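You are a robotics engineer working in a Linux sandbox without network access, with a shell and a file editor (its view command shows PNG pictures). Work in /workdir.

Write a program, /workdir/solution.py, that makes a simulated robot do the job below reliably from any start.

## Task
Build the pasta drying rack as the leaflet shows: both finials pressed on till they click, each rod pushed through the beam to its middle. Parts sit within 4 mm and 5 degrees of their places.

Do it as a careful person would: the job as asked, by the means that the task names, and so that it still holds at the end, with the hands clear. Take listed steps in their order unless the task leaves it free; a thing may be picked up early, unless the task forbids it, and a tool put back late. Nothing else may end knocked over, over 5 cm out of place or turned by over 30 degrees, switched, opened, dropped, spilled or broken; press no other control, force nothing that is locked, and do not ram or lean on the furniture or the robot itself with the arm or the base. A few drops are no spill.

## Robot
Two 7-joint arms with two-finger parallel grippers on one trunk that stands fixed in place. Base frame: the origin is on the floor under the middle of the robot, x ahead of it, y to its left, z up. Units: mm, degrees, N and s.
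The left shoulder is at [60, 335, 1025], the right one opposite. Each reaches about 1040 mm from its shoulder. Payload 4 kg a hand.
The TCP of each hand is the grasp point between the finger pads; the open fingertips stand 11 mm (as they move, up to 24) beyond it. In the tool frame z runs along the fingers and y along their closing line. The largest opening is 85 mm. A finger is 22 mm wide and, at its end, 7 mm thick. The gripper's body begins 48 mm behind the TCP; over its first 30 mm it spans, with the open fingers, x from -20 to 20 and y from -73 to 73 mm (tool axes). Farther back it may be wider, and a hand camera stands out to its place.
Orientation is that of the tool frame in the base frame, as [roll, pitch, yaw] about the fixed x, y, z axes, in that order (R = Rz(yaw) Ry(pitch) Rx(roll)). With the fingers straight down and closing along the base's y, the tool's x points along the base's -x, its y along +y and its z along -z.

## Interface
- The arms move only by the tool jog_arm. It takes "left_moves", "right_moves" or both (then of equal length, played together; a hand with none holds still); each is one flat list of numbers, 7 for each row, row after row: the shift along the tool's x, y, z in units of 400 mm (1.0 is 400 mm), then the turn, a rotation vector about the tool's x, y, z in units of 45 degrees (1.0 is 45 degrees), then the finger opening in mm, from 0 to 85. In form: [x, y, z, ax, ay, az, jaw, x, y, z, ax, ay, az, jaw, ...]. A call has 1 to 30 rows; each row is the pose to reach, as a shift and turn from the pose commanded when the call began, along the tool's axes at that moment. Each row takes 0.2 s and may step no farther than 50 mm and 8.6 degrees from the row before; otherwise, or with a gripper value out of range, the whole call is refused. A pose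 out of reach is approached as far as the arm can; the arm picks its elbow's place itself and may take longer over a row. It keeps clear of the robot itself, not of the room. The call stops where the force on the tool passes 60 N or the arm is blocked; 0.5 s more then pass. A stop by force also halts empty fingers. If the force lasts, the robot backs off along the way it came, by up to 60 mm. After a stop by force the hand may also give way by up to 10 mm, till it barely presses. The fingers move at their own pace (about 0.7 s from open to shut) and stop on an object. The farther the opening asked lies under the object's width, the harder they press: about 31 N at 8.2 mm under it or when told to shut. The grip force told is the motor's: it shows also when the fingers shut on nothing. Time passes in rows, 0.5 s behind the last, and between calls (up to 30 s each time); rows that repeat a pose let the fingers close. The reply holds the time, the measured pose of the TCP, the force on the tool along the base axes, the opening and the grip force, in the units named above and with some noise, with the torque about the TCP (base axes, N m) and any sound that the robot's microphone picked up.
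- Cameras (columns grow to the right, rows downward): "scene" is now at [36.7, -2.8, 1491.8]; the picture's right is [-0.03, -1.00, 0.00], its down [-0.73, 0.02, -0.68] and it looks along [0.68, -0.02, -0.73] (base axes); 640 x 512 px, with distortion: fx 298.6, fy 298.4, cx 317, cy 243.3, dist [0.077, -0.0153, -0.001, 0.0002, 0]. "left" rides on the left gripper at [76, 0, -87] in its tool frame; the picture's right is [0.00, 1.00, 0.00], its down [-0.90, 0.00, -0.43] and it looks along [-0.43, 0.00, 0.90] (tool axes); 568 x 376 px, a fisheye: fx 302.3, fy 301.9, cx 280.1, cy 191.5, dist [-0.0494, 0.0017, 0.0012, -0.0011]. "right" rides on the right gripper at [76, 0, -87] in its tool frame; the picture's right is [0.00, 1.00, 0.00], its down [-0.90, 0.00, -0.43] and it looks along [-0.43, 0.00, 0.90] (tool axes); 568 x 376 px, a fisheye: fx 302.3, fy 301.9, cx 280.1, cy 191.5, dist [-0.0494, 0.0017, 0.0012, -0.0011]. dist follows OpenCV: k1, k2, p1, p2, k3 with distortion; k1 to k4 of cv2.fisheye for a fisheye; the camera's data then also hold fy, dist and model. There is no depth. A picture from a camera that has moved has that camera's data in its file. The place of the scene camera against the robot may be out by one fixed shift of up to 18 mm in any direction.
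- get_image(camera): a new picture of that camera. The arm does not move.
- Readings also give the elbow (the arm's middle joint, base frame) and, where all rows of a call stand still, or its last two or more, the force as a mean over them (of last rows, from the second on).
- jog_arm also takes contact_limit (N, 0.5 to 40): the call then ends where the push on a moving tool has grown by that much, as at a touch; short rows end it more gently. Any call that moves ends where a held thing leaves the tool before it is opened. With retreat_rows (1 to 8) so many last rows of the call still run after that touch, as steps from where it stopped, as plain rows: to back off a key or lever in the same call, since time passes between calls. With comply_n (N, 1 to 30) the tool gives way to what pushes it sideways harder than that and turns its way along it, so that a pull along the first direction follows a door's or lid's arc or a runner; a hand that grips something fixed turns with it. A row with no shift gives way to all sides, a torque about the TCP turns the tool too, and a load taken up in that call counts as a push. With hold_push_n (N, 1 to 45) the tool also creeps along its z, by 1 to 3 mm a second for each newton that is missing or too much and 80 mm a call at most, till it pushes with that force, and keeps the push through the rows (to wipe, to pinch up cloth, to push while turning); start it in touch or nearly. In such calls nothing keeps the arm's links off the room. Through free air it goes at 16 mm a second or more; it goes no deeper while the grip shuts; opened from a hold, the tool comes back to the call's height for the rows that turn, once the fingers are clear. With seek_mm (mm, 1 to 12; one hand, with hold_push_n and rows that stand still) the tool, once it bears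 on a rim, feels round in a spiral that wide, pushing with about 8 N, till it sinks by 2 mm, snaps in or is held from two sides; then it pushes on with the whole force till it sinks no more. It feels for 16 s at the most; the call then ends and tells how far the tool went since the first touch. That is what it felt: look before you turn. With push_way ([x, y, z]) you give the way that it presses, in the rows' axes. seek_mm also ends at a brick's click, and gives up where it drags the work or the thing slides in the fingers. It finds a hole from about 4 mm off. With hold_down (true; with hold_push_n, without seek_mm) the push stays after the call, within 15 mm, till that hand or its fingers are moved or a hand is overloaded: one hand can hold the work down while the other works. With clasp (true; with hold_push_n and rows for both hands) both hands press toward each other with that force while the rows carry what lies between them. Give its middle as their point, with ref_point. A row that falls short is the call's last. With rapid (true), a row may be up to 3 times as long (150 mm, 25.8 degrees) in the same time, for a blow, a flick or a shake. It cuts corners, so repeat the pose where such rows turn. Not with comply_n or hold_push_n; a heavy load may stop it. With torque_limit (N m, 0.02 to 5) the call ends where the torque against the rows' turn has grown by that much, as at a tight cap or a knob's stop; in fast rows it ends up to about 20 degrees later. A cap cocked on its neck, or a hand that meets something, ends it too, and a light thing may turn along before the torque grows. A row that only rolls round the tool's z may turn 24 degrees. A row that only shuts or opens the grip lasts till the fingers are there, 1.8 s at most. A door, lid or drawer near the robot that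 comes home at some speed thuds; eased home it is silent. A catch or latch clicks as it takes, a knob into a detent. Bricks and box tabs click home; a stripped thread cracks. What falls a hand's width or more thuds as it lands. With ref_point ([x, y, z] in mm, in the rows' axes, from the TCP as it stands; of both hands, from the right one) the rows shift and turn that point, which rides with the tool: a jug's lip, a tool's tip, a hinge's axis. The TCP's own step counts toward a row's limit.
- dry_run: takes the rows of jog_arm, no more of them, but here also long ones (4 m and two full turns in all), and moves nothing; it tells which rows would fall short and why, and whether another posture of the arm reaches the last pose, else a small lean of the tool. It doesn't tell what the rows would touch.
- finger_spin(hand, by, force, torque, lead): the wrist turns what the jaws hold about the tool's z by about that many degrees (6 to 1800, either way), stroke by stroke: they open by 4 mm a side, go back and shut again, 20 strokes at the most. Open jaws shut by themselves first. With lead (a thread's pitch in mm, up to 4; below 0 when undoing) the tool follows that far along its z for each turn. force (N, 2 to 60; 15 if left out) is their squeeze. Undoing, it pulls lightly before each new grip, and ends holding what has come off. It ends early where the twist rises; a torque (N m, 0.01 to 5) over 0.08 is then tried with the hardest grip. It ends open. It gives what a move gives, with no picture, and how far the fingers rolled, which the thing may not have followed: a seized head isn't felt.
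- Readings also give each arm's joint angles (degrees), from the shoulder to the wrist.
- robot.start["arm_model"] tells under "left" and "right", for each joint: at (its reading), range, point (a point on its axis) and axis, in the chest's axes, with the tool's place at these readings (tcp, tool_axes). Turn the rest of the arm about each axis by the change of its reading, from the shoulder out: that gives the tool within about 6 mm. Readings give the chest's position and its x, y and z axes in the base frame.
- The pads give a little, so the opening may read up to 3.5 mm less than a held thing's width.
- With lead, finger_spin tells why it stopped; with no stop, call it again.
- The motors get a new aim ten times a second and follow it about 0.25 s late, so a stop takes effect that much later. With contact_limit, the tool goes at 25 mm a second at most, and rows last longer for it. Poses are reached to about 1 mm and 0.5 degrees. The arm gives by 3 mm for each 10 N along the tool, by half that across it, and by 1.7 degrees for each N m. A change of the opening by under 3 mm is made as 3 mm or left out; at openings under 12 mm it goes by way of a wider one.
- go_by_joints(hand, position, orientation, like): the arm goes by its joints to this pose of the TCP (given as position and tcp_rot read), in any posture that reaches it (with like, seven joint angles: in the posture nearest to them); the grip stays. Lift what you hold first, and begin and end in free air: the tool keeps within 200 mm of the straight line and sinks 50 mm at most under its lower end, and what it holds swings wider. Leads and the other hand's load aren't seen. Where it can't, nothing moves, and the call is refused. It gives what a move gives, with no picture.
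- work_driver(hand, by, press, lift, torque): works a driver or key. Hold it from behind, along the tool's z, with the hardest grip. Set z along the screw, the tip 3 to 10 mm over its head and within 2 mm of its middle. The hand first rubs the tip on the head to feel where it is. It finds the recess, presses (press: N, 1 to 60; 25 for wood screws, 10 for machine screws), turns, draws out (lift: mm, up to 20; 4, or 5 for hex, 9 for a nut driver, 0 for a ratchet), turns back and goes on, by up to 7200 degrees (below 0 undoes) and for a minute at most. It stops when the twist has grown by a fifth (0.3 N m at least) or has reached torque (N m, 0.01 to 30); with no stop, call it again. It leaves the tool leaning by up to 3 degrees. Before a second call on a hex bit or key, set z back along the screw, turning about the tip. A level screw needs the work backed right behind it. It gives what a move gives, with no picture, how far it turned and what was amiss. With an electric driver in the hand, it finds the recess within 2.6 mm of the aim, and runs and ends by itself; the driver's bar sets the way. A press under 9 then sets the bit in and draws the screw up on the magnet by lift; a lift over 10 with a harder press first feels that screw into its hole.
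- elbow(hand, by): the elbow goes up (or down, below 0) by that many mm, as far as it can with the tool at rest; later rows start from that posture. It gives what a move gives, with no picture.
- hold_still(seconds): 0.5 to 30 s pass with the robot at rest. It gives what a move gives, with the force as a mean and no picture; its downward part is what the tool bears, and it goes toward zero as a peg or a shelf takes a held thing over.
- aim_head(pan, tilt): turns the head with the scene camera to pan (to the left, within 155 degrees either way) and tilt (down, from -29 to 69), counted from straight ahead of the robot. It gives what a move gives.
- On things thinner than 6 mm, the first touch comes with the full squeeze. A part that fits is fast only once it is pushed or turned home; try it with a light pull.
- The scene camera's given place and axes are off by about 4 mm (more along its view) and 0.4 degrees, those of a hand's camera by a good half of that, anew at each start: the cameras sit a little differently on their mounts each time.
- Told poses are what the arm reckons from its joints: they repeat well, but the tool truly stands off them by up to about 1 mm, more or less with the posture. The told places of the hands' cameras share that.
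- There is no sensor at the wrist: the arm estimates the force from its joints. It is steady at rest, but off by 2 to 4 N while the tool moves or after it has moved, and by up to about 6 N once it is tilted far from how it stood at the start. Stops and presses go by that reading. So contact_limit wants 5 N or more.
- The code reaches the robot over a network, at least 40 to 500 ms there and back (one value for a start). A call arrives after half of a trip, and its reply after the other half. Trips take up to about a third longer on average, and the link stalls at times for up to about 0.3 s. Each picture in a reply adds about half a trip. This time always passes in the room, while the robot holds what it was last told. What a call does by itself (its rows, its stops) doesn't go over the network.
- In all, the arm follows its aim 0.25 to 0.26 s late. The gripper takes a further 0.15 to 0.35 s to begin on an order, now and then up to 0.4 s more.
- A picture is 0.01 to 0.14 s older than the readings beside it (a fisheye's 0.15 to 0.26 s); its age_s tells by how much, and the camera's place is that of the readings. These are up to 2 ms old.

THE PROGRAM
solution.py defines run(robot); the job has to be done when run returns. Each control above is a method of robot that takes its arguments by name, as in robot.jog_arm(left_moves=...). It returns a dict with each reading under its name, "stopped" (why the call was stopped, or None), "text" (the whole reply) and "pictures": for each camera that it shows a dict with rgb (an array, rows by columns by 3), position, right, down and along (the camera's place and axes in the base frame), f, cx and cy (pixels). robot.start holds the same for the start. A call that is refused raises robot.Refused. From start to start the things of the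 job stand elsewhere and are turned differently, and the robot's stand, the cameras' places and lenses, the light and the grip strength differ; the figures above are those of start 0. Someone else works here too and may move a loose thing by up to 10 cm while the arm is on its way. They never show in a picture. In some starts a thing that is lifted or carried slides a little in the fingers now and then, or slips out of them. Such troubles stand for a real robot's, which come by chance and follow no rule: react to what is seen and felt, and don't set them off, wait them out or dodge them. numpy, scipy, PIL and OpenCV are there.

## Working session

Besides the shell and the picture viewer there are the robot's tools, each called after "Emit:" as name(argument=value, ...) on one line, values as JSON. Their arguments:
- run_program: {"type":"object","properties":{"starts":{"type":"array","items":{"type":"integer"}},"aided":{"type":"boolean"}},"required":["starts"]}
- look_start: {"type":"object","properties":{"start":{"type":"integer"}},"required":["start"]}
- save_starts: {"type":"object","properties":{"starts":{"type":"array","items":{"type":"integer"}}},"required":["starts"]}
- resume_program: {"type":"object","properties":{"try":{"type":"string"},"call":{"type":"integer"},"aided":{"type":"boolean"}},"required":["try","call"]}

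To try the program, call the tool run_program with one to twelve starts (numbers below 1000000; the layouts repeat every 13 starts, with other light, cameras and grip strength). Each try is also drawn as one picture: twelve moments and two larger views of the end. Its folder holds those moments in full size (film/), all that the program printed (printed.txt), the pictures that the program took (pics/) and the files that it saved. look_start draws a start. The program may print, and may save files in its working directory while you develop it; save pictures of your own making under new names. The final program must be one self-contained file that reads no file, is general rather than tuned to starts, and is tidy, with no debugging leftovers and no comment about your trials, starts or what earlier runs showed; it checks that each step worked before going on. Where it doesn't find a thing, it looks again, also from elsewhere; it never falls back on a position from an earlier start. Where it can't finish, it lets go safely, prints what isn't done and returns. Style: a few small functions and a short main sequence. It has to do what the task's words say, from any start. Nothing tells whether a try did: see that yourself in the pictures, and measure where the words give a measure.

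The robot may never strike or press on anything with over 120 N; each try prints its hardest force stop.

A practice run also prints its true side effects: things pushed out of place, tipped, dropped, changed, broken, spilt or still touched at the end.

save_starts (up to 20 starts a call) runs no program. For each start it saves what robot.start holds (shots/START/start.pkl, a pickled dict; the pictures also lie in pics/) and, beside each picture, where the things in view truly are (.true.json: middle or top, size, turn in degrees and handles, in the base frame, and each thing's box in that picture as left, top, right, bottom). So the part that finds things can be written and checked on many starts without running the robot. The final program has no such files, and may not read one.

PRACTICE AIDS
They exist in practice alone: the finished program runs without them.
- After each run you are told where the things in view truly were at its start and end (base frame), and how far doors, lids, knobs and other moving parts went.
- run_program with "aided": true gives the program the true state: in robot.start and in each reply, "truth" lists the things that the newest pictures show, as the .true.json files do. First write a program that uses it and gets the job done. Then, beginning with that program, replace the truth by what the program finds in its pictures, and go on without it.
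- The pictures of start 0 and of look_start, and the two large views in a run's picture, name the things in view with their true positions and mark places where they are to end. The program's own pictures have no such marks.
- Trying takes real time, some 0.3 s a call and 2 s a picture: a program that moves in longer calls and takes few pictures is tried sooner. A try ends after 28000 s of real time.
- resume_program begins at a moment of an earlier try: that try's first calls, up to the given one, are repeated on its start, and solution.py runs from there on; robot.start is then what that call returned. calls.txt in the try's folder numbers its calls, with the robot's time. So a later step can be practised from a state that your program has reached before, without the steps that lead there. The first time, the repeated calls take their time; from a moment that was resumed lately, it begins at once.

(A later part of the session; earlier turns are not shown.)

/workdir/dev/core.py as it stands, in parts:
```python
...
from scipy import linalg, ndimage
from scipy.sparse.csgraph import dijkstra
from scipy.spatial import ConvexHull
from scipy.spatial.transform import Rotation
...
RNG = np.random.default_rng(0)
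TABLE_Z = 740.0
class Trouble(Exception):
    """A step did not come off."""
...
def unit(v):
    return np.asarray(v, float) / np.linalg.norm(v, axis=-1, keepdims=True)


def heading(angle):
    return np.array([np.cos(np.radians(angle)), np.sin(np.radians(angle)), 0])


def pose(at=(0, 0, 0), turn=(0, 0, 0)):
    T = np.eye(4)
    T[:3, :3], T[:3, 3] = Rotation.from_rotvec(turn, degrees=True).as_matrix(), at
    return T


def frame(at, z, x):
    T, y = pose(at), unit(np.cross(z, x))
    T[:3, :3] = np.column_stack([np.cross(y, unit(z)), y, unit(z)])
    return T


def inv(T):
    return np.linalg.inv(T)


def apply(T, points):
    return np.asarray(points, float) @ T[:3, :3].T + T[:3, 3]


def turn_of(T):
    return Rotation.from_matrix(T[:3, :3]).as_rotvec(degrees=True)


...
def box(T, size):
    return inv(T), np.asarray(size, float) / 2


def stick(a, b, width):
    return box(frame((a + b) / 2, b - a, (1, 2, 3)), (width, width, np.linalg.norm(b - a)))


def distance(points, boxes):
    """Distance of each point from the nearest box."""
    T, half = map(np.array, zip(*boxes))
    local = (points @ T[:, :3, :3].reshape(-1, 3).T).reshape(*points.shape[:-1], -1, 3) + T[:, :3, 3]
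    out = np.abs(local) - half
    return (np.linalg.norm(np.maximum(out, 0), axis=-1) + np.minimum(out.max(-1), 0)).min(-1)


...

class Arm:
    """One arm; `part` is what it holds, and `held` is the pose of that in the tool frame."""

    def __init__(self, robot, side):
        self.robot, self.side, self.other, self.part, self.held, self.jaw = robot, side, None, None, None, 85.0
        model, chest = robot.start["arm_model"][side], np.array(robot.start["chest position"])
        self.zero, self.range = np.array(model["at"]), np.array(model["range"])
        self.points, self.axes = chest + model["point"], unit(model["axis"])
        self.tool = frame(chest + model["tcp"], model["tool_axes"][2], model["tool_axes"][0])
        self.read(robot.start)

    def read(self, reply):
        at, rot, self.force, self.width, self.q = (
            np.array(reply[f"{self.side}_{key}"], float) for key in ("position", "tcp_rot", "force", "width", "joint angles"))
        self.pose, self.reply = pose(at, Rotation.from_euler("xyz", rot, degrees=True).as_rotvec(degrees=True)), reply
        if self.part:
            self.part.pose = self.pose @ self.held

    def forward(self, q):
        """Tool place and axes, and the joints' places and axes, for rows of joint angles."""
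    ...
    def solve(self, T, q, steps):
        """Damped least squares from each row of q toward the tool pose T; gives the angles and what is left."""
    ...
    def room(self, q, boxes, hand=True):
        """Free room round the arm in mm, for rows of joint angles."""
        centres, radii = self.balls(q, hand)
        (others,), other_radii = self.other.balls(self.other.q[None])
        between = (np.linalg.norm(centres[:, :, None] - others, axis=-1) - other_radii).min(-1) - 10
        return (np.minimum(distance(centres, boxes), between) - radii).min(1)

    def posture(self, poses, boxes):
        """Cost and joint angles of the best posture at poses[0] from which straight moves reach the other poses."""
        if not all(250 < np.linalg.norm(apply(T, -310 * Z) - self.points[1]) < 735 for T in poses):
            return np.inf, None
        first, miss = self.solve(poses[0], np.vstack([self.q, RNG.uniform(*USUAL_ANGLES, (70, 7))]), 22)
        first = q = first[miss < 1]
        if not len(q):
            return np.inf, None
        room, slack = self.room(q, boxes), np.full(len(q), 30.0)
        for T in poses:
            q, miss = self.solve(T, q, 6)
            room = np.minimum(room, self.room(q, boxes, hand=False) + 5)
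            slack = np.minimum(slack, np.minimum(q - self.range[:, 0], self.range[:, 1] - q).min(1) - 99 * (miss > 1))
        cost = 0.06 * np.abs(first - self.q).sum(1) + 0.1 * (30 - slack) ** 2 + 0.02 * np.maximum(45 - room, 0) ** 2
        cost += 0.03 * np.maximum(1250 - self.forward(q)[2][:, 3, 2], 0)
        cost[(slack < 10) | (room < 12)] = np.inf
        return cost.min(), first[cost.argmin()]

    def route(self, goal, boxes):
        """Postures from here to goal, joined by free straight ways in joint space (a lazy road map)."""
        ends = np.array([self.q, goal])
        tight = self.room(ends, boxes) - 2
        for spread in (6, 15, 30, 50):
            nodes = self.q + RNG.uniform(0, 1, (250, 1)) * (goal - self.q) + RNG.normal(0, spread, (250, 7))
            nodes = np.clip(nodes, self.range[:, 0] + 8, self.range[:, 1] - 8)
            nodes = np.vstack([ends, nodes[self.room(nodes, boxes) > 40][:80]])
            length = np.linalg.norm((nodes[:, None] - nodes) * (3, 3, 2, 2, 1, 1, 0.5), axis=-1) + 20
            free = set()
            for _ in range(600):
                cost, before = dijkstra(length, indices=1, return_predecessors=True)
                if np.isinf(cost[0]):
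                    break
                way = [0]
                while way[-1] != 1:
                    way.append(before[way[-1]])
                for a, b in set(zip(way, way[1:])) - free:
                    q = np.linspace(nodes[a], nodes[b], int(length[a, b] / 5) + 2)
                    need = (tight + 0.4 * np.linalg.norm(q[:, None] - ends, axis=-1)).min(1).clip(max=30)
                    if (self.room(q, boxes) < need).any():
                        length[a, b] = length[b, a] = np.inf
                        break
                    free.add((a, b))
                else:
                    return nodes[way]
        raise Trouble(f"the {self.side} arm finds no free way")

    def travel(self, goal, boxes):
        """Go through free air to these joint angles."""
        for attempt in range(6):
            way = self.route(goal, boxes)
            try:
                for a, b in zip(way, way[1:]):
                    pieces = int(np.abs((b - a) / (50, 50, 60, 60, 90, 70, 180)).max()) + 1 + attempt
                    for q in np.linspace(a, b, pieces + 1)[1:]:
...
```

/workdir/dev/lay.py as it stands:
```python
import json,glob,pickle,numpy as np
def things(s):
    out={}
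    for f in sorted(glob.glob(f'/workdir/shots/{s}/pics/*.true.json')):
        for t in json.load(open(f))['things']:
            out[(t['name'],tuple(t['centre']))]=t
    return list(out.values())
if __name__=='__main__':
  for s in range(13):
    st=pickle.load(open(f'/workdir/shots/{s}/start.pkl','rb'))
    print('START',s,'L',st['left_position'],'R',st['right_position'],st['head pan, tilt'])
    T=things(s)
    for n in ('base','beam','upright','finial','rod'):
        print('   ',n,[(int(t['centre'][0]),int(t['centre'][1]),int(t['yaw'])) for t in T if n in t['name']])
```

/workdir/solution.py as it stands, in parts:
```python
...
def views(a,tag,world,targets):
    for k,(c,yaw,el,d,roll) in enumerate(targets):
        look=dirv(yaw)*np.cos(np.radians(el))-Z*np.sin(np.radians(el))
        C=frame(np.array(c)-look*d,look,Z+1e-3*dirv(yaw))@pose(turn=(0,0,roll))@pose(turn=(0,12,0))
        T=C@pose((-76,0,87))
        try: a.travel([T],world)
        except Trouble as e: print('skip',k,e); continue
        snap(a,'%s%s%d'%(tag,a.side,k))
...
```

```bash
cd /workdir/dev; python - <<'E'
s=open('core.py').read()
s=s.replace('''    """Distance of each point from the nearest box."""''','''    """Distance of each point from each box."""''')
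s=s.replace('''    return (np.linalg.norm(np.maximum(out, 0), axis=-1) + np.minimum(out.max(-1), 0)).min(-1)''','''    return np.linalg.norm(np.maximum(out, 0), axis=-1) + np.minimum(out.max(-1), 0)''')
s=s.replace('''        """Free room round the arm in mm, for rows of joint angles."""''','''        """Free room in mm from the arm to each box and to the other arm, for rows of joint angles."""''')
s=s.replace('''        return (np.minimum(distance(centres, boxes), between) - radii).min(1)''','''        return (np.dstack([distance(centres, boxes), between]) - radii[:, None]).min(1)''')
s=s.replace("room, slack = self.room(q, boxes), np","room, slack = self.room(q, boxes).min(1), np")
s=s.replace("self.room(q, boxes, hand=False) + 5","self.room(q, boxes, hand=False).min(1) + 5")
s=s.replace("nodes[self.room(nodes, boxes) > 40]","nodes[self.room(nodes, boxes).min(1) > 40]")
s=s.replace("need = (tight + 0.4 * np.linalg.norm(q[:, None] - ends, axis=-1)).min(1).clip(max=30)","need = (tight + 0.4 * np.linalg.norm(q[:, None] - ends, axis=-1, keepdims=True)).min(1).clip(max=30)")
open('core.py','w').write(s)
E
cat > parts.py <<'E'


# ---------------------------------------------------------------- shapes: convex solids, in each part's own frame

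class Solid:
    """A convex body: its faces, and marks along its edges with the two faces that meet there."""

    def __init__(self, corners, hides=True):
        hull, marks = ConvexHull(corners), []
        self.corners, self.hides, self.faces = hull.points, hides, np.unique(hull.equations.round(5), axis=0)
        for i, k in np.ndindex(hull.neighbors.shape):
            one, two = hull.equations[[i, hull.neighbors[i, k]], :3]
            if i < hull.neighbors[i, k] and one @ two < 0.9999:
                a, b = hull.points[np.delete(hull.simplices[i], k)]
                count = int(np.linalg.norm(b - a) / 4) + 1
                marks += [(a + (b - a) * (n + 0.5) / count, (b - a) / count, one, two) for n in range(count)]
        self.marks = np.array(marks)

    def covers(self, eye, points):
        """Which of the points this body hides from the eye."""
        start = self.faces[:, :3] @ eye + self.faces[:, 3] + 0.3
        change = (points - eye) @ self.faces[:, :3].T
        share = -start / np.where(change == 0, 1e-9, change)
        return np.where(change < 0, share, 0).max(1) < np.where(change >= 0, share, 1).min(1).clip(max=1)


def block(at, size, hides=True):
    return Solid(np.add(at, (np.array(list(np.ndindex(2, 2, 2))) - 0.5) * size), hides)


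def lathe(at, axis, profile, hides=True):
    """A turned body from pairs of (place along the axis, diameter)."""
    rings = [d / 2 * heading(angle) + h * Z for h, d in profile for angle in range(0, 360, 15)]
    return Solid(apply(frame(at, axis, Y), rings), hides)


@lru_cache
def fingers(opening):
    tip = 11 + 13 * np.sqrt(1 - min(opening / 86, 1) ** 2)
    return [block((0, side * (opening / 2 + np.mean(y)), tip + np.mean(z)), (2 * x, np.ptp(y), np.ptp(z))) for side in (1, -1)
            for x, y, z in ((11, (0, 7), (-40, 0)), (9, (7, 13), (-40, -6)), (16, (3, 24), (-62, -40)), (19, (14, 48), (-70, -44)))]


PAD = ((11.9, 43.65, -25), (11.9, 43.65, 6.5), (7.4, 43.45, 12.8), (-7.6, 42.75, 11.2), (-10.6, 42.65, 8.2), (-10.6, 42.65, -26.5))
OPEN_PADS = SimpleNamespace(solids=[Solid([(x, side * (y + t), z) for x, y, z in PAD for t in (0, 0.02)]) for side in (1, -1)])


# ---------------------------------------------------------------- the parts of the rack
#
# lying: the pose in which it lies on the table, its length along x.  lead: the axis along which the hand leans.
# flips, turns: the turns that leave it the same, for taking it up and for seating it.
# grips: (place along lead, lean of the hand, cost).  way, gap: how and from how far it goes into its seat.

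SPAN, HOLES = 150.0, 33.0 * np.arange(3.5, -4, -1)
BASE = SimpleNamespace(
    name="base", size=(110, 350, 27), lying=pose((0, 0, 13.5), -90 * Z),
    solids=[block((0, 0, 1.2), (109.6, 350, 24.6))] + [block((0, y, 13.5), (19, 19, 0.02), False) for y in (SPAN, -SPAN)])
UPRIGHT = SimpleNamespace(
    name="upright", size=(28, 28, 215), lying=frame((0, 0, 14), -X, -Z), lead=-Z, way=-Z, gap=29,
    solids=[block((0, 0, -11.5), (27.9, 27.9, 150)), block((0, 0, -97), (18, 18, 21)),
            lathe((0, 0, 63.5), Z, ((0, 12), (41.5, 12), (44, 8)))],
    flips=[0 * Z], turns=[angle * Z for angle in (0, 90, -90)], grips=[(-15, 45, 0), (-15, 32, 15), (-20, 55, 15), (-35, 15, 50)])
BEAM = SimpleNamespace(
    name="beam", size=(28, 350, 30), lying=pose((0, 0, 15), 90 * Z), lead=-Y, way=-Z, gap=54,
    solids=[block((0, 0, 0), (28, 350, 30))] + [lathe((0, y, 0), X, ((-14, 12.6), (14, 12.6)), False) for y in HOLES]
    + [lathe((0, y, 0), Z, ((-15, 13), (15, 13)), False) for y in (SPAN, -SPAN)],
    flips=[0 * Z, 180 * Z], turns=[0 * Z, 180 * Z], grips=[(-10, 45, 0), (-10, 30, 15), (-10, 10, 30)])
FINIAL = SimpleNamespace(
    name="finial", size=(28, 28, 28), lying=pose((0, 0, 14)), lead=X, way=-Z, gap=22,
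    solids=[lathe((0, 0, 0), Z, ((-14, 23), (-7, 27.4), (0, 28.3), (6, 26.8), (12.6, 21)))],
    flips=[angle * Z for angle in range(0, 360, 20)], turns=[angle * Z for angle in range(-80, 81, 20)],
    grips=[(0, 35, 0), (0, 48, 15), (0, 20, 20)])
ROD = SimpleNamespace(
    name="rod", size=(200, 12, 12), lying=pose((0, 0, 16)), lead=X, way=X, gap=124,
    solids=[lathe((0, 0, 0), X, ((-99.6, 9.5), (-98.1, 12), (98.1, 12), (99.6, 9.5)))],
    flips=[0 * Z, 180 * Z], turns=[angle * X for angle in (0, 15, -15, 30, -30)],
    grips=[(-72, 54, 0), (-72, 47, 15), (54, 45, 60), (55, 25, 60), (57, 8, 70)])

# The leaflet's steps in order, each with its seat in the base's frame (x away from the robot, y along the base).
STEPS = ([(UPRIGHT, pose((0, y, 100))) for y in (SPAN, -SPAN)] + [(BEAM, pose((0, 0, 178.5)))]
         + [(FINIAL, pose((0, y, 207.5))) for y in (SPAN, -SPAN)] + [(ROD, pose((0, y, 178.5))) for y in HOLES])


class Part:
    def __init__(self, kind, at):
        self.kind, self.pose = kind, at
E
cat > vision.py <<'E'


# ---------------------------------------------------------------- pictures

class View:
    """A picture with its camera; `parts` lists what is known to hide things in it."""

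    def __init__(self, picture, mount=np.eye(4), parts=()):
        self.rgb = cv2.GaussianBlur(picture["rgb"].astype(np.float32), (0, 0), 0.6)
        self.pose = frame(picture["position"], picture["along"], picture["right"]) @ mount
        self.focal, self.middle = np.array([picture["f"], picture["fy"]]), np.array([picture["cx"], picture["cy"]])
        self.dist, self.fisheye, self.parts = picture["dist"], picture["model"] == "fisheye", parts

    def pixels(self, points):
        p, k = apply(inv(self.pose), points), self.dist
        radius = np.hypot(p[..., :1], p[..., 1:2]) + 1e-9
        angle, way = np.arctan2(radius, p[..., 2:]), p[..., :2] / radius
        if self.fisheye:
            flat = way * angle * np.polyval([*k[::-1], 1], angle ** 2)
        else:
            r, slant = np.tan(np.minimum(angle, 1.1)), np.array([k[3], k[2]])
            flat = way * r * np.polyval([k[4], k[1], k[0], 1], r * r) + r * r * (slant + 2 * way * (way @ slant)[..., None])
        return np.where(angle < 0.98, flat * self.focal + self.middle, -999)

    def colours(self, pixels):
        """Colours at these pixels; not a number outside the picture."""
        return cv2.remap(self.rgb, pixels.astype(np.float32), None, cv2.INTER_LINEAR, borderValue=(np.nan,) * 3)

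    def tints(self, grid):
        """Redness, yellowness and brightness (as logarithms) at a grid of points."""
        red, green, blue = np.log(self.colours(self.pixels(grid)) + 8).transpose(2, 0, 1)
        return np.array([red - green, green - blue, red])

    def outline(self, part, T):
        """The visible edge marks of a part at pose T: their places and their steps along the edge."""
        marks = np.concatenate([solid.marks for solid in part.kind.solids])
        sight = unit(apply(inv(T), self.pose[:3, 3]) - marks[:, 0])
        facing = np.einsum("nij,nj->ni", marks[:, 2:], sight)
        sharp = np.einsum("ni,ni->n", marks[:, 2], marks[:, 3]) < 0.3
        marks = marks[(facing.prod(1) < 0) | (sharp & (facing.min(1) > 0.15))]
        points = apply(T, marks[:, 0])
        seen = np.isfinite(self.colours(self.pixels(points)[None])[0, :, 0])
        for other in [Part(part.kind, T)] + [other for other in self.parts if other is not part]:
            eye, local = apply(inv(other.pose), self.pose[:3, 3]), apply(inv(other.pose), points)
            for solid in other.kind.solids:
                if solid.hides:
                    seen &= ~solid.covers(eye, local)
        return points[seen], marks[seen, 1] @ T[:3, :3].T

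    def edges(self, points, steps, reach):
        """Edge strength along each mark's normal, in half pixels from -reach to reach; and the normals."""
        at = self.pixels(points)
        along = unit(self.pixels(points + 0.01 * steps) - at + 1e-9)
        normal = along[:, ::-1] * (1, -1)
        line = at[:, None] + np.arange(-reach - 0.5, reach + 1, 0.5)[:, None] * normal[:, None]
        colour = np.mean([self.colours(line + side * along[:, None]) for side in (-1.5, 0, 1.5)], 0)
        change = (colour[:, 2:] - colour[:, :-2]) @ np.array([(0.33, 3, 0), (0.33, -3, 1.5), (0.33, 0, -1.5)])
        return np.nan_to_num(np.linalg.norm(change, axis=-1)), normal

    def fit(self, part, slack, pivot=None):
        """The pose near a part's own at which its edges match the picture, and the share of them that do.

        slack: how far it may be off (mm and degrees) along and about the axes of pivot."""
        pivot = pose(part.pose[:3, 3]) if pivot is None else pivot
        slack, change, local = np.array(slack, float), np.zeros(6), inv(pivot) @ part.pose
        nudges = [pivot @ pose(*nudge.reshape(2, 3)) @ inv(pivot) for nudge in 0.01 * np.eye(6)]
        for turn, reach in enumerate((40, 12, 3, 3, 3, 3, 3, 3)):
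            points, steps = self.outline(part, pivot @ pose(*change.reshape(2, 3)) @ local)
            if len(points) < 12:
                return part.pose, 0.0
            at, (strength, normal) = self.pixels(points), self.edges(points, steps, reach)
            slope = np.array([((self.pixels(apply(M, points)) - at) * normal).sum(1) for M in nudges]).T
            slope, prior = np.where(np.abs(slope) < 1, 100 * slope, 0), np.diag(slack ** -2)
            length = np.linalg.norm(self.pixels(points + 0.01 * steps) - at, axis=1).clip(0, 0.05) / 0.05
            known = slope.T * length @ slope + prior
            worth = length * (slope @ inv(known) * slope).sum(1)
            worth = worth / worth.sum() + length / length.sum()
            if turn < 2:
                change = best_vote(strength, slope, worth / 2, change, slack, slack / (1, 4)[turn])
                continue
            offset, height = nearest_peak(strength)
            weight = length * height / (height + 12) / (1 + (offset / max(3 / turn, 0.5)) ** 2) ** 2
            change = change + np.linalg.solve(slope.T * weight @ slope + prior, slope.T * weight @ offset - prior @ change)
        match = (np.abs(offset) < 1.2) & (height > 6)
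        self.weakest = linalg.eigvalsh(slope.T * (length * match) @ slope + prior, known)[0]
        return pivot @ pose(*change.reshape(2, 3)) @ local, np.average(match, weights=worth)


def best_vote(strength, slope, weight, change, slack, spread):
    """Search the changes of a pose, coarse to fine, for the one that puts most marks on an edge."""
    votes, middle = strength / (strength + 15), strength.shape[1] // 2
    trials = change + RNG.normal(0, spread, (2500, 6)) * (np.arange(2500) > 0)[:, None]
    for blur in (5, 3, 2, 1):
        soft = ndimage.gaussian_filter1d(ndimage.maximum_filter1d(votes, blur, axis=1), blur, axis=1)
        index = (middle + 0.5 + 2 * (trials - change) @ slope.T).clip(0, 2 * middle).astype(int)
        score = soft[np.arange(len(soft)), index] @ weight - 0.004 * ((trials / slack) ** 2).sum(1)
        best, spread = trials[np.argsort(-score)[:30]], spread / 2.5
        trials = np.vstack([best, np.repeat(best, 30, 0) + RNG.normal(0, spread / 2, (900, 6))])
    return best[0]


def nearest_peak(strength):
    """Offset in pixels and height of the edge that each mark most likely belongs to."""
    before, here, after = strength[:, :-2], strength[:, 1:-1], strength[:, 2:]
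    offset = (np.arange(here.shape[1]) - here.shape[1] // 2 + (after - before) / (2 * np.maximum(2 * here - before - after, 1e-6))) / 2
    height = here * (here > before) * (here >= after) * (before * after > 0)
    pick = np.arange(len(here)), (height / (1 + offset ** 2 / 2)).argmax(1)
    return np.where(height[pick] > 0, offset[pick], 9), height[pick]


def grid(xs, ys, z):
    return np.stack(np.meshgrid(xs, ys, [z], indexing="ij"), -1)[:, :, 0]


def find_table(views):
    """The frame of the green table: at its front right corner, x across it and y along it."""
    plane, points = grid(np.arange(-400, 1600, 5), np.arange(-1000, 1600, 5), TABLE_Z), []
    for view in views:
        red, yellow, _ = ndimage.gaussian_filter(view.tints(plane), (0, 1, 1))
        patches, _ = ndimage.label(ndimage.binary_opening((yellow - red > 0.24) & (red < 0), iterations=2))
        points += list(plane[(patches > 0) & (np.bincount(patches.ravel())[patches] > 300)])
    if len(points) < 8000:
        return None
    points = np.array(points)
    yaw = min(np.arange(-80, 80, 0.25), key=lambda angle: np.ptp(points @ heading(angle)))
    local = apply(pose(turn=-yaw * Z), points)
    return pose(turn=yaw * Z) @ pose(local.min(0) * (1, 1, 0)) if abs(np.ptp(local[:, 0]) - 715) < 40 else None
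E
cat > job.py <<'E'


# ---------------------------------------------------------------- the workplace

BRANCHES = (((-399, 52, 1355), (-219, 199, 1267)), ((-345, 36, 1422), (-134, 152, 1455)), ((-345, 36, 1422), (-209, 103, 1626)),
            ((-304, 2, 968), (-132, 120, 935)), ((-304, 2, 968), (-82, 15, 1030)), ((-345, 36, 1422), (-519, -43, 1100)))


def furniture(table):
    """Boxes to keep out of: the table, the wall, the leaflets, other people's things, the plant and the robot's head."""
    zones = ((pose((357, 1300, 640)), (715, 2600, 200)), (pose((800, 1000, 1300)), (300, 3000, 1200)),
             (pose((405, 1450, 740), 20 * Y) @ pose((150, 0, 140)), (300, 2300, 300)), (pose((357, 1900, 800)), (715, 1400, 140)))
    return ([box(table @ T, size) for T, size in zones] + [stick(*apply(table, ends), 50) for ends in BRANCHES]
            + [box(pose((-30, 0, 1200)), (140, 140, 900)), box(pose((0, 0, 1530)), (260, 260, 200))])


def cheapest(options, price):
    """Of (cost so far, ...) options, the one for which that cost and price(...) come to the least; with its plan."""
    best = np.inf, None
    for cost, *option in sorted(options, key=lambda option: option[0]):
        if cost + 20 < best[0]:
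            more, plan = price(*option)
            best = min(best, (cost + more, plan), key=lambda pair: pair[0])
    return best


class Cell:
    """The robot and what it knows of the table: the loose parts, and the built ones from the base on."""

    def __init__(self, robot):
        self.robot, self.loose, self.built = robot, [], []
        self.arms = left, right = Arm(robot, "left"), Arm(robot, "right")
        left.other, right.other = right, left
        self.table = self.locate_table()
        self.fixed = furniture(self.table)
        for arm in self.arms:
            self.calibrate(arm, robot.start["pictures"][arm.side])
            arm.home = self.resting_posture(arm)
            self.park(arm)

    def locate_table(self):
        views, (pan, tilt) = [View(self.robot.start["pictures"]["scene"])], self.robot.start["head pan, tilt"]
        for turn in (-25, 25, -50):
            self.robot.aim_head(pan=pan + turn, tilt=45)
            self.robot.hold_still(seconds=0.5)
            views.append(View(self.robot.get_image(camera="scene")["pictures"]["scene"]))
            table = find_table(views)
            if table is not None:
                return table
        raise Trouble("the table is not in sight")

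    def calibrate(self, arm, picture):
        """Find how the hand's camera sits on its mount, from the open finger pads in its picture."""
        view = View(picture)
        pads, share = view.fit(Part(OPEN_PADS, arm.pose), (3, 3, 3, 0.1, 0.1, 0.1), arm.pose)
        arm.mount = inv(view.pose) @ arm.pose @ inv(pads) @ view.pose

    def boxes(self, *but):
        return self.fixed + [box(part.pose, part.kind.size) for part in self.loose + self.built if part not in but]

    def reach(self, arm, poses):
        cost, q = arm.posture(poses, self.boxes())
        return cost, (arm, q, poses)

    def travel(self, arm, q):
        arm.travel(q, self.boxes() + [box(self.table @ pose((357, 1300, 740)), (715, 2600, 70))])

    def resting_posture(self, arm):
        middle, sign, options = apply(self.table, (300, 590, 1050)), np.sign(arm.points[1, 1]), []
        for angle in range(-10, 100, 15):
            at = arm.points[1] * (1, 1, 0) + 420 * heading(sign * angle) + 1040 * Z
            options += [(0.3 * max(560 - np.linalg.norm(at - middle), 0), arm, [frame(at, -Z, heading(yaw))]) for yaw in (90, 180, 270)]
        plan = cheapest(options, self.reach)[1]
        return plan[1] if plan else arm.q

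    def park(self, arm):
        if np.abs(arm.q - arm.home).max() > 15:
            self.travel(arm, arm.home)

    def look(self, arm):
        arm.read(self.robot.hold_still(seconds=0.5))
        hands = [Part(SimpleNamespace(solids=fingers(round(float(a.width)))), a.pose) for a in self.arms]
        held = [a.part for a in self.arms if a.part]
        picture = self.robot.get_image(camera=arm.side)["pictures"][arm.side]
        return View(picture, arm.mount, hands + held + self.loose + self.built)

    def peek(self, spot):
        """A picture from above of a spot on the table, by whichever hand gets there best."""
        options = [(abs(yaw) / 3 + lean + 0.05 * np.linalg.norm(apply(self.table, (*spot, 1025)) - arm.points[1]), arm,
                    [self.table @ pose((*spot, TABLE_Z + 30), yaw * Z) @ pose(turn=-lean * Y) @ frame((-70, 0, 310), -Z, -X)])
                   for arm in self.arms for yaw in (0, 30, -30, 60, -60) for lean in (0, 15, 30)]
        plan = cheapest(options, self.reach)[1]
        if not plan:
            return []
        arm, q, _ = plan
        self.park(arm.other)
        self.travel(arm, q)
        return [self.look(arm)]
E
cat > dbg.py <<'E'


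import pickle
def LOG(a, tag, extra=''):
    r = a.reply; h = a.side
    more = {k: v for k, v in r.items() if k not in ('stopped', 'text', 't', 'truth', 'pictures') and not k.startswith(('left_', 'right_', 'chest', 'head', 'left joints', 'right joints', 'stopped'))}
    print(f"  {r['t']:6.1f} {h[0]} {tag} {r[h+'_position']} F{r[h+'_force']} w{r[h+'_width']}/{r[h+'_finger_force']} q{np.round(a.q).astype(int).tolist()} {extra} {(r['stopped'] or '')[:110]} {more or ''}")
def _wrap(cls, name, after):
    old = getattr(cls, name)
    def new(self, *a, **k):
        try: out = old(self, *a, **k)
        except Exception as e:
            print('  EXC', name, type(e).__name__, str(e)[:150]); raise
        after(self, out, a, k); return out
    setattr(cls, name, new)
def r1(v,n=1): return np.round(v,n).tolist()
def six(T): return np.concatenate([T[:3,3],turn_of(T)])
_wrap(Arm, 'swing', lambda s, o, a, k: LOG(s, 'gbj', 'dq %d'%np.abs(a[0]-s.q).max()))
_wrap(Arm, 'move', lambda s, o, a, k: LOG(s, 'move', ('e%s'%r1(six(inv(a[0])@s.pose)) if a and a[0] is not None else '')+(' cl' if 'contact_limit' in k else '')))
NV=[0]
_init=View.__init__
def _vinit(self,picture,*a,**k):
    _init(self,picture,*a,**k); self.picture=picture; self.number=NV[0]; NV[0]+=1
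View.__init__=_vinit
_fit=View.fit
def _vfit(self,part,slack,pivot=None):
    self.weakest=0
    T,share=_fit(self,part,slack,pivot)
    P=pose(part.pose[:3,3]) if pivot is None else pivot
    name=getattr(part.kind,'name','pads')
    print(f"     fit v{self.number} {name} share {share:.2f} weak {self.weakest:.2f} d{r1(six(inv(P)@T@inv(part.pose)@P))} at {r1(T[:3,3])}")
    if not hasattr(self,'fits'): self.fits=[]
    self.fits.append(dict(name=name,before=part.pose,after=T,slack=slack,pivot=pivot,share=share,weak=self.weakest,parts=[(getattr(p.kind,'name',None) or float(p.kind.solids[0].corners[:,1].min()*2),p.pose) for p in self.parts if p is not part]))
    save(self)
    return T,share
View.fit=_vfit
def save(v):
    pickle.dump(dict(picture=v.picture,pose=v.pose,fits=getattr(v,'fits',[]),truth=getattr(v,'truth',None),parts=[(getattr(p.kind,'name',None) or float(p.kind.solids[0].corners[:,1].min()*2),p.pose) for p in v.parts]),open('v%03d.pkl'%v.number,'wb'))
_wrap(Cell,'look',lambda s,o,a,k:(print('     look v%d'%o.number),save(o)))
E
cat > e10.py <<'E'
def run(robot):
    c=Cell(robot); print(r1(six(c.table)))
    pickle.dump(c.table,open('table.pkl','wb'))
    for spot in ((260,910),(260,590),(260,270)): c.peek(spot)
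    for a in c.arms: c.park(a)
E
cat > mk.sh <<'E'
#!/bin/sh
cd /workdir/dev && cat core.py parts.py vision.py job.py dbg.py $1.py > ../solution.py
E
sh mk.sh e10; cd ..; python -c "import solution"
```

```text
(no output)
```

Emit:
run_program(starts=[0,12], aided=true)

```text
start 0: the program crashed; ended at 15 s after 5 calls; force stops 0; side effects: none; picture: runs/018_start0/film.png
truly, at the start (base frame, mm): pasta rack base middle [794.0, -82.0, 753.0], turned -87.0 degrees; rack upright middle [584.0, 108.0, 754.0], turned -97.0 degrees; rack upright middle [584.0, -137.0, 754.0], turned -92.0 degrees; rack beam middle [523.0, -15.0, 755.0], turned 90.0 degrees; drying rod middle [739.0, 395.0, 756.0], turned -112.0 degrees; drying rod middle [723.0, 357.0, 756.0], turned -112.0 degrees; drying rod middle [707.0, 318.0, 756.0], turned -112.0 degrees; drying rod middle [691.0, 279.0, 756.0], turned -112.0 degrees; drying rod middle [670.0, -365.0, 756.0], turned -51.0 degrees; drying rod middle [696.0, -397.0, 756.0], turned -51.0 degrees; drying rod middle [723.0, -430.0, 756.0], turned -51.0 degrees; drying rod middle [749.0, -463.0, 756.0], turned -51.0 degrees; rack finial middle [662.0, 90.0, 754.0], turned -144.0 degrees; rack finial middle [649.0, -89.0, 754.0], turned -161.0 degrees
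truly, at the end (base frame, mm): pasta rack base middle [794.0, -82.0, 753.0], turned -87.0 degrees; rack upright middle [584.0, 108.0, 754.0], turned -97.0 degrees; rack upright middle [584.0, -137.0, 754.0], turned -92.0 degrees; rack beam middle [523.0, -15.0, 755.0], turned 90.0 degrees; drying rod middle [739.0, 395.0, 756.0], turned -112.0 degrees; drying rod middle [723.0, 357.0, 756.0], turned -112.0 degrees; drying rod middle [707.0, 318.0, 756.0], turned -112.0 degrees; drying rod middle [691.0, 279.0, 756.0], turned -112.0 degrees; drying rod middle [670.0, -365.0, 756.0], turned -51.0 degrees; drying rod middle [696.0, -397.0, 756.0], turned -51.0 degrees; drying rod middle [723.0, -430.0, 756.0], turned -51.0 degrees; drying rod middle [749.0, -463.0, 756.0], turned -51.0 degrees; rack finial middle [662.0, 90.0, 754.0], turned -144.0 degrees; rack finial middle [649.0, -89.0, 754.0], turned -161.0 degrees; rod rest middle [715.0, 337.0, 746.0], turned -112.0 degrees; red tape gun middle [694.0, 664.0, 769.0], turned 10.0 degrees
     fit v2 pads share 0.92 weak 0.77 d[2.5, -1.2, -4.4, -0.0, 0.0, 0.0] at [429.0, 156.1, 1091.4]
     8.9 l gbj [476.0, 313.6, 1061.2] F[0.7, -0.1, 0.9] w85.3/0.0 q[-9, 16, -15, 86, 4, 79, 39] dq 0  
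    15.1 l gbj [454.7, 479.0, 1039.9] F[-0.7, 0.5, 0.5] w85.3/0.1 q[-21, 16, -1, 88, 0, 76, -69] dq 2  
     fit v3 pads share 0.95 weak 0.90 d[-1.7, 2.9, -3.2, -0.0, 0.0, 0.0] at [302.7, -577.2, 1090.4]
Traceback (most recent call last):
  File "solution.py", line 569, in run
    c=Cell(robot); print(r1(six(c.table)))
  File "solution.py", line 469, in __init__
    self.park(arm)
    ~~~~~~~~~^^^^^
  File "solution.py", line 508, in park
    self.travel(arm, arm.home)
    ~~~~~~~~~~~^^^^^^^^^^^^^^^
  File "solution.py", line 496, in travel
    arm.travel(q, self.boxes() + [box(self.table @ pose((357, 1300, 740)), (715, 2600, 70))])
    ~~~~~~~~~~^^^^^^^^^^^^^^^^^^^^^^^^^^^^^^^^^^^^^^^^^^^^^^^^^^^^^^^^^^^^^^^^^^^^^^^^^^^^^^^
  File "solution.py", line 190, in travel
    way = self.route(goal, boxes)
  File "solution.py", line 185, in route
    raise Trouble(f"the {self.side} arm finds no free way")
<run_path>.Trouble: the right arm finds no free way

start 12: the program ran to its end; ended at 80 s after 30 calls; force stops 0; side effects: none; picture: runs/018_start12/film.png
truly, at the start (base frame, mm): pasta rack base middle [453.0, 621.0, 753.0], turned -38.0 degrees; rack upright middle [260.0, 557.0, 754.0], turned -50.0 degrees; rack upright middle [430.0, 384.0, 754.0], turned -46.0 degrees; rack beam middle [440.0, 462.0, 755.0], turned -44.0 degrees; drying rod middle [122.0, 844.0, 756.0], turned -53.0 degrees; drying rod middle [148.0, 811.0, 756.0], turned -53.0 degrees; drying rod middle [173.0, 777.0, 756.0], turned -53.0 degrees; drying rod middle [199.0, 744.0, 756.0], turned -53.0 degrees; drying rod middle [693.0, 403.0, 756.0], turned -12.0 degrees; drying rod middle [734.0, 394.0, 756.0], turned -12.0 degrees; drying rod middle [775.0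, 385.0, 756.0], turned -12.0 degrees; drying rod middle [816.0, 377.0, 756.0], turned -12.0 degrees; rack finial middle [281.0, 451.0, 754.0], turned 37.0 degrees; rack finial middle [491.0, 237.0, 754.0], turned -143.0 degrees; rod rest middle [160.0, 794.0, 746.0], turned -53.0 degrees
truly, at the end (base frame, mm): pasta rack base middle [453.0, 621.0, 753.0], turned -38.0 degrees; rack upright middle [260.0, 557.0, 754.0], turned -50.0 degrees; rack upright middle [430.0, 384.0, 754.0], turned -46.0 degrees; rack beam middle [440.0, 462.0, 755.0], turned -44.0 degrees; drying rod middle [122.0, 844.0, 756.0], turned -53.0 degrees; drying rod middle [148.0, 811.0, 756.0], turned -53.0 degrees; drying rod middle [173.0, 777.0, 756.0], turned -53.0 degrees; drying rod middle [199.0, 744.0, 756.0], turned -53.0 degrees; drying rod middle [693.0, 403.0, 756.0], turned -12.0 degrees; drying rod middle [734.0, 394.0, 756.0], turned -12.0 degrees; drying rod middle [775.0, 385.0, 756.0], turned -12.0 degrees; drying rod middle [816.0, 377.0, 756.0], turned -12.0 degrees; rack finial middle [281.0, 451.0, 754.0], turned 37.0 degrees; rack finial middle [491.0, 237.0, 754.0], turned -143.0 degrees; rod rest middle [160.0, 794.0, 746.0], turned -53.0 degrees; red tape gun middle [-50.0, 1031.0, 769.0], turned 55.0 degrees
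     fit v2 pads share 0.91 weak 0.78 d[-2.6, 2.0, 4.8, 0.0, -0.0, 0.0] at [170.8, 664.5, 1059.4]
    10.2 l gbj [18.8, 750.9, 1040.2] F[2.7, 0.0, -0.3] w85.2/0.0 q[-88, 16, 10, 88, -3, 76, 8] dq 0  
     fit v3 pads share 0.88 weak 0.68 d[1.4, -2.1, -0.6, 0.0, 0.0, -0.0] at [369.5, 59.9, 1006.6]
    14.3 r gbj [331.8, 411.2, 1146.4] F[0.5, -1.7, -2.0] w85.2/0.0 q[57, 42, -15, 43, -10, 55, 148] dq 0  
  EXC swing Refused it found no way there; nothing moved
    19.1 r gbj [336.9, 424.2, 1304.1] F[-0.6, 0.4, -2.1] w85.2/0.1 q[56, 43, 0, 26, -42, 64, 150] dq 2  
    21.8 r gbj [257.9, 395.5, 1470.3] F[1.3, 0.3, -3.7] w85.2/0.1 q[56, 42, 7, 12, -68, 70, 155] dq 11  
    24.1 r gbj [380.2, 129.4, 1724.9] F[0.9, -0.3, -2.3] w85.2/0.0 q[41, 16, 17, 14, -54, 63, 130] dq 5  
    26.8 r gbj [241.1, -186.2, 1911.4] F[0.8, 0.6, -3.7] w85.2/0.2 q[22, -9, 4, 15, -21, 54, 105] dq 1  
  EXC swing Refused it found no way there; nothing moved
    28.5 r gbj [403.7, -189.5, 1814.8] F[1.0, 0.7, -1.7] w85.2/0.0 q[19, -5, 7, 26, -17, 56, 108] dq 2  
    29.9 r gbj [531.6, -234.6, 1690.5] F[1.8, 0.4, -1.1] w85.2/0.0 q[15, -1, 11, 36, -14, 58, 112] dq 4  
    31.4 r gbj [613.8, -307.2, 1547.0] F[1.3, 3.1, -1.0] w85.2/0.0 q[10, 3, 14, 46, -13, 61, 115] dq 6  
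    33.0 r gbj [631.9, -381.0, 1351.7] F[0.6, 1.0, 0.3] w85.2/0.0 q[-1, 8, 10, 59, -9, 66, 114] dq 1  
    34.6 r gbj [573.3, -443.8, 1174.1] F[-0.6, -1.2, -0.6] w85.2/0.0 q[-9, 12, 7, 74, -6, 71, 113] dq 1  
    36.2 r gbj [459.7, -475.1, 1041.0] F[3.5, 2.0, 1.4] w85.2/0.1 q[-12, 17, 10, 87, -2, 77, 112] dq 1  
[690.0, -5.0, 0.0, 0.0, 0.0, 45.0]
    44.9 l gbj [181.2, 773.1, 1079.4] F[-0.9, 1.5, -1.0] w85.2/0.1 q[-61, 21, 21, 76, -7, 85, -144] dq 2  
     look v4
    55.0 l gbj [315.8, 671.5, 1049.1] F[2.3, 0.7, 0.1] w85.2/0.2 q[-65, 22, -18, 79, 6, 86, 2] dq 3  
    63.2 l gbj [406.9, 546.8, 1080.0] F[0.4, 0.8, -0.6] w85.2/0.1 q[-74, 24, -64, 83, 22, 86, 146] dq 0  
     look v5
    67.5 l gbj [535.5, 471.3, 1079.5] F[0.3, 1.4, 0.1] w85.2/0.1 q[-40, 32, -40, 64, 16, 91, 137] dq 0  
    70.2 l gbj [633.3, 320.0, 1079.2] F[1.2, 1.3, -0.5] w85.2/0.0 q[-5, 40, -16, 45, 11, 97, 129] dq 0  
     look v6
    75.8 l gbj [410.3, 695.5, 1062.8] F[1.9, -0.2, -1.4] w85.2/0.0 q[-45, 28, 0, 67, 3, 86, 70] dq 2  
    79.9 l gbj [18.4, 750.9, 1040.2] F[2.2, -0.3, 1.1] w85.2/0.1 q[-86, 16, 13, 89, -4, 76, 9] dq 1
```

```bash
cd /workdir/dev; python - <<'E'
s=open('core.py').read()
a=s.index('    def route(self'); b=s.index('    def travel(self')
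s=s[:a]+'''    def route(self, goal, boxes):
        """Postures from here to goal, joined by free straight ways in joint space (two random trees, then short cuts)."""
        ends = np.array([self.q, goal])
        tight = self.room(ends, boxes) - 2

        def advance(a, b):
            q = np.linspace(a, b, int(effort(a, b) / 5) + 2)
            need = (tight + 0.4 * np.linalg.norm(q[:, None] - ends, axis=-1, keepdims=True)).min(1).clip(max=30)
            free = (self.room(q, boxes) >= need).all(1)
            return b if free.all() else q[int(0.8 * free.argmin())]

        trees, target = ([[ends[0]]], [[ends[1]]]), ends[1]
        for attempt in range(1500):
            for tree in trees[::(-1) ** attempt]:
                way = tree[effort(np.array([way[-1] for way in tree]), target).argmin()]
                aim, target = target, advance(way[-1], target)
                tree.append(way + [target])
            if target is aim:
                break
            target = ends[0] + RNG.uniform() * (ends[1] - ends[0]) + RNG.normal(0, min(12 + attempt / 10, 45), 7)
            target = target.clip(self.range[:, 0] + 10, self.range[:, 1] - 10)
            target[3] = max(target[3], 30)
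        else:
            raise Trouble(f"the {self.side} arm finds no free way")
        way = trees[0][-1] + trees[1][-1][-2::-1]
        for attempt in range(120):
            i, k = np.sort(RNG.choice(len(way) - 1, 2))
            a, b = (way[n] + share * (way[n + 1] - way[n]) for n, share in zip((i, k), RNG.uniform(-0.5, 1.5, 2).clip(0, 1)))
            short = way[:i + 1] + [a, b] + way[k + 1:]
            short = np.array([way[0]] + [q for before, q in zip(short, short[1:]) if effort(before, q) > 0.01])
            if i < k and (effort(short[1:], short[:-1]) + 15).sum() < (effort(way[1:], way[:-1]) + 15).sum() and advance(a, b) is b:
                way = list(short)
        return way

'''+s[b:]
s=s.replace("from scipy.sparse.csgraph import dijkstra\n","")
s=s.replace('''class Arm:
''','''def effort(a, b):
    """How far apart postures are, the joints near the shoulder counting most."""
    return np.linalg.norm(np.subtract(a, b) * (3, 3, 2, 2, 1, 1, 0.5), axis=-1)


class Arm:
''')
open('core.py','w').write(s)
E
cat > h.py <<'E'
import sys,pickle,glob,json,time,os
sys.path.insert(0,'/workdir/dev')
exec(''.join(open('/workdir/dev/%s.py'%n).read() for n in ('core','parts','vision','job')))
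from lay import things
np.set_printoptions(precision=2,suppress=True,linewidth=200)
KINDS={k.name:k for k in (BASE,UPRIGHT,BEAM,FINIAL,ROD)}; KINDS['pads']=OPEN_PADS
def start(s): return pickle.load(open(f'/workdir/shots/{s}/start.pkl','rb'))
def draw(v,items,sc=2,crop=None):
    im=cv2.resize(np.clip(v.rgb,0,255).astype(np.uint8)[...,::-1],None,fx=sc,fy=sc,interpolation=cv2.INTER_CUBIC)
    for part,T,col in items:
        p,_=v.outline(part,T)
        if len(p):
          for u in (v.pixels(p)+.5)*sc-.5: cv2.circle(im,(int(u[0]*16),int(u[1]*16)),14,col,-1,cv2.LINE_AA,4)
    if crop: im=im[int(crop[1]*sc):int(crop[3]*sc),int(crop[0]*sc):int(crop[2]*sc)]
    return im
def show(ims,cols):
    h=max(i.shape[0] for i in ims); w=max(i.shape[1] for i in ims); rows=(len(ims)+cols-1)//cols
    M=np.zeros((rows*h,cols*w,3),np.uint8)
    for k,i in enumerate(ims): M[k//cols*h:k//cols*h+i.shape[0],k%cols*w:k%cols*w+i.shape[1]]=i
    cv2.imwrite('/workdir/pics/a.png',M)
def six(T): return np.concatenate([T[:3,3],turn_of(T)])
def mkparts(l): return [Part(KINDS[n] if isinstance(n,str) else SimpleNamespace(solids=fingers(round(abs(n)))),T) for n,T in l]
def load(f):
    d=pickle.load(open(f,'rb')); v=View(d['picture'],parts=mkparts(d['parts'])); v.pose=d['pose']; v.d=d
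    return v
class FakeRobot:
    class Refused(Exception): pass
    def __init__(self,s): self.start=start(s)
def fake(s,log=False):
    """Cell whose arms move by the model alone."""
    c=Cell.__new__(Cell); r=c.robot=FakeRobot(s); c.loose=[]; c.built=[]
    c.arms=L,R=Arm(r,'left'),Arm(r,'right'); L.other,R.other=R,L
    c.table=find_table([View(r.start['pictures']['scene'])]); c.fixed=furniture(c.table); c.path=[]
    def setq(a,q):
        a.q=q; (at,),(Rm,),_,_=a.forward(q[None]); a.pose=frame(at,Rm[:,2],Rm[:,0]); c.path.append((a.side[0],*at.round().astype(int).tolist()))
        if a.part: a.part.pose=a.pose@a.held
    for a in c.arms: a.swing=lambda q,a=a:setq(a,q)
    c.setq=setq
    return c
E
cat > t12.py <<'E'
from h import *
for s in map(int,sys.argv[1:]):
    c=fake(s); t=time.time(); c.look=lambda a:None
    try:
        for a in c.arms: a.home=c.resting_posture(a); c.park(a)
        print(s,c.path,round(time.time()-t,1)); c.path=[]
        for spot in ((260,910),(260,590),(260,270)): c.peek(spot); c.path.append('look')
        for a in c.arms: c.park(a)
    except Trouble as e: print(e)
    print('   ',c.path,round(time.time()-t,1))
E
python t12.py 0 5 12 2 7 8
```

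```text
the right arm finds no free way
    [('l', 476, 314, 1063), ('l', 455, 479, 1040)] 4.6
5 [('l', 484, 306, 1047), ('l', 456, 479, 1040), ('r', 305, -578, 1097), ('r', 321, -567, 1096), ('r', 403, -481, 1092), ('r', 451, -477, 1040)] 0.6
    [('l', 526, 393, 1023), ('l', 596, 284, 1051), 'look', ('l', 625, 131, 1054), ('l', 591, -36, 1051), 'look', ('l', 592, 256, 1050), ('l', 456, 479, 1040), ('r', 585, -356, 1051), 'look', ('r', 451, -477, 1040)] 0.8
12 [('l', 19, 751, 1040), ('r', 226, 68, 946), ('r', 213, 50, 962), ('r', 335, -69, 1075), ('r', 60, -313, 1102), ('r', 323, -371, 1311), ('r', 459, -389, 1628), ('r', 459, -477, 1040)] 1.6
    [('l', 178, 775, 1080), 'look', ('l', 296, 680, 1038), ('l', 405, 549, 1080), 'look', ('l', 523, 467, 1046), ('l', 631, 323, 1080), 'look', ('l', 401, 703, 1067), ('l', 19, 751, 1040)] 1.7
2 [('l', 492, 359, 1020), ('l', 452, 478, 1040), ('r', 656, -286, 1061), ('r', 545, -424, 1008), ('r', 455, -479, 1040)] 0.1
    [('l', 522, 409, 1043), ('l', 577, 315, 1051), 'look', ('l', 522, 409, 1043), ('l', 452, 478, 1040), ('r', 558, -301, 1011), ('r', 577, -5, 1051), 'look', ('r', 575, -196, 995), ('r', 577, -325, 1051), 'look', ('r', 523, -411, 1043), ('r', 455, -479, 1040)] 0.3
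7 [('l', 489, 232, 1051), ('l', 480, 372, 1040), ('r', 394, -340, 966), ('r', 368, -409, 947), ('r', 394, -495, 998), ('r', 401, -575, 1040)] 0.4
    [('l', 541, 306, 1039), ('l', 595, 216, 1051), 'look', ('l', 541, 306, 1039), ('l', 480, 372, 1040), ('r', 508, -419, 970), ('r', 594, -104, 1051), 'look', ('r', 600, -269, 1019), ('r', 592, -424, 1051), 'look', ('r', 401, -575, 1040)] 0.6
8 [('l', 493, 358, 1031), ('l', 454, 479, 1040), ('r', 485, -261, 1058), ('r', 317, -393, 1839), ('r', 185, -420, 1918), ('r', 127, -715, 1557), ('r', -160, -570, 1328), ('r', -197, -706, 1155), ('r', -60, -774, 994), ('r', 149, -748, 1026), ('r', 149, -748, 1026), ('r', 131, -748, 1040)] 2.2
    [('l', 550, 404, 1031), ('l', 642, 305, 1051), 'look', ('l', 550, 404, 1031), ('l', 454, 479, 1040), ('r', 291, -869, 1374), ('r', 342, -602, 1865), ('r', 439, -522, 1805), ('r', 477, -425, 1774), ('r', 681, -315, 1473), ('r', 634, -30, 1138), ('r', 642, -15, 1051), 'look', ('r', 662, -261, 1051), 'look', ('r', 701, -303, 1134), ('r', 566, -156, 1596), ('r', 136, -271, 1742), ('r', 157, -687, 1650), ('r', 112, -792, 1543), ('r', -47, -859, 1423), ('r', -92, -859, 1395), ('r', 132, -748, 1040), ('r', 131, -748, 1040)] 6.2
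```

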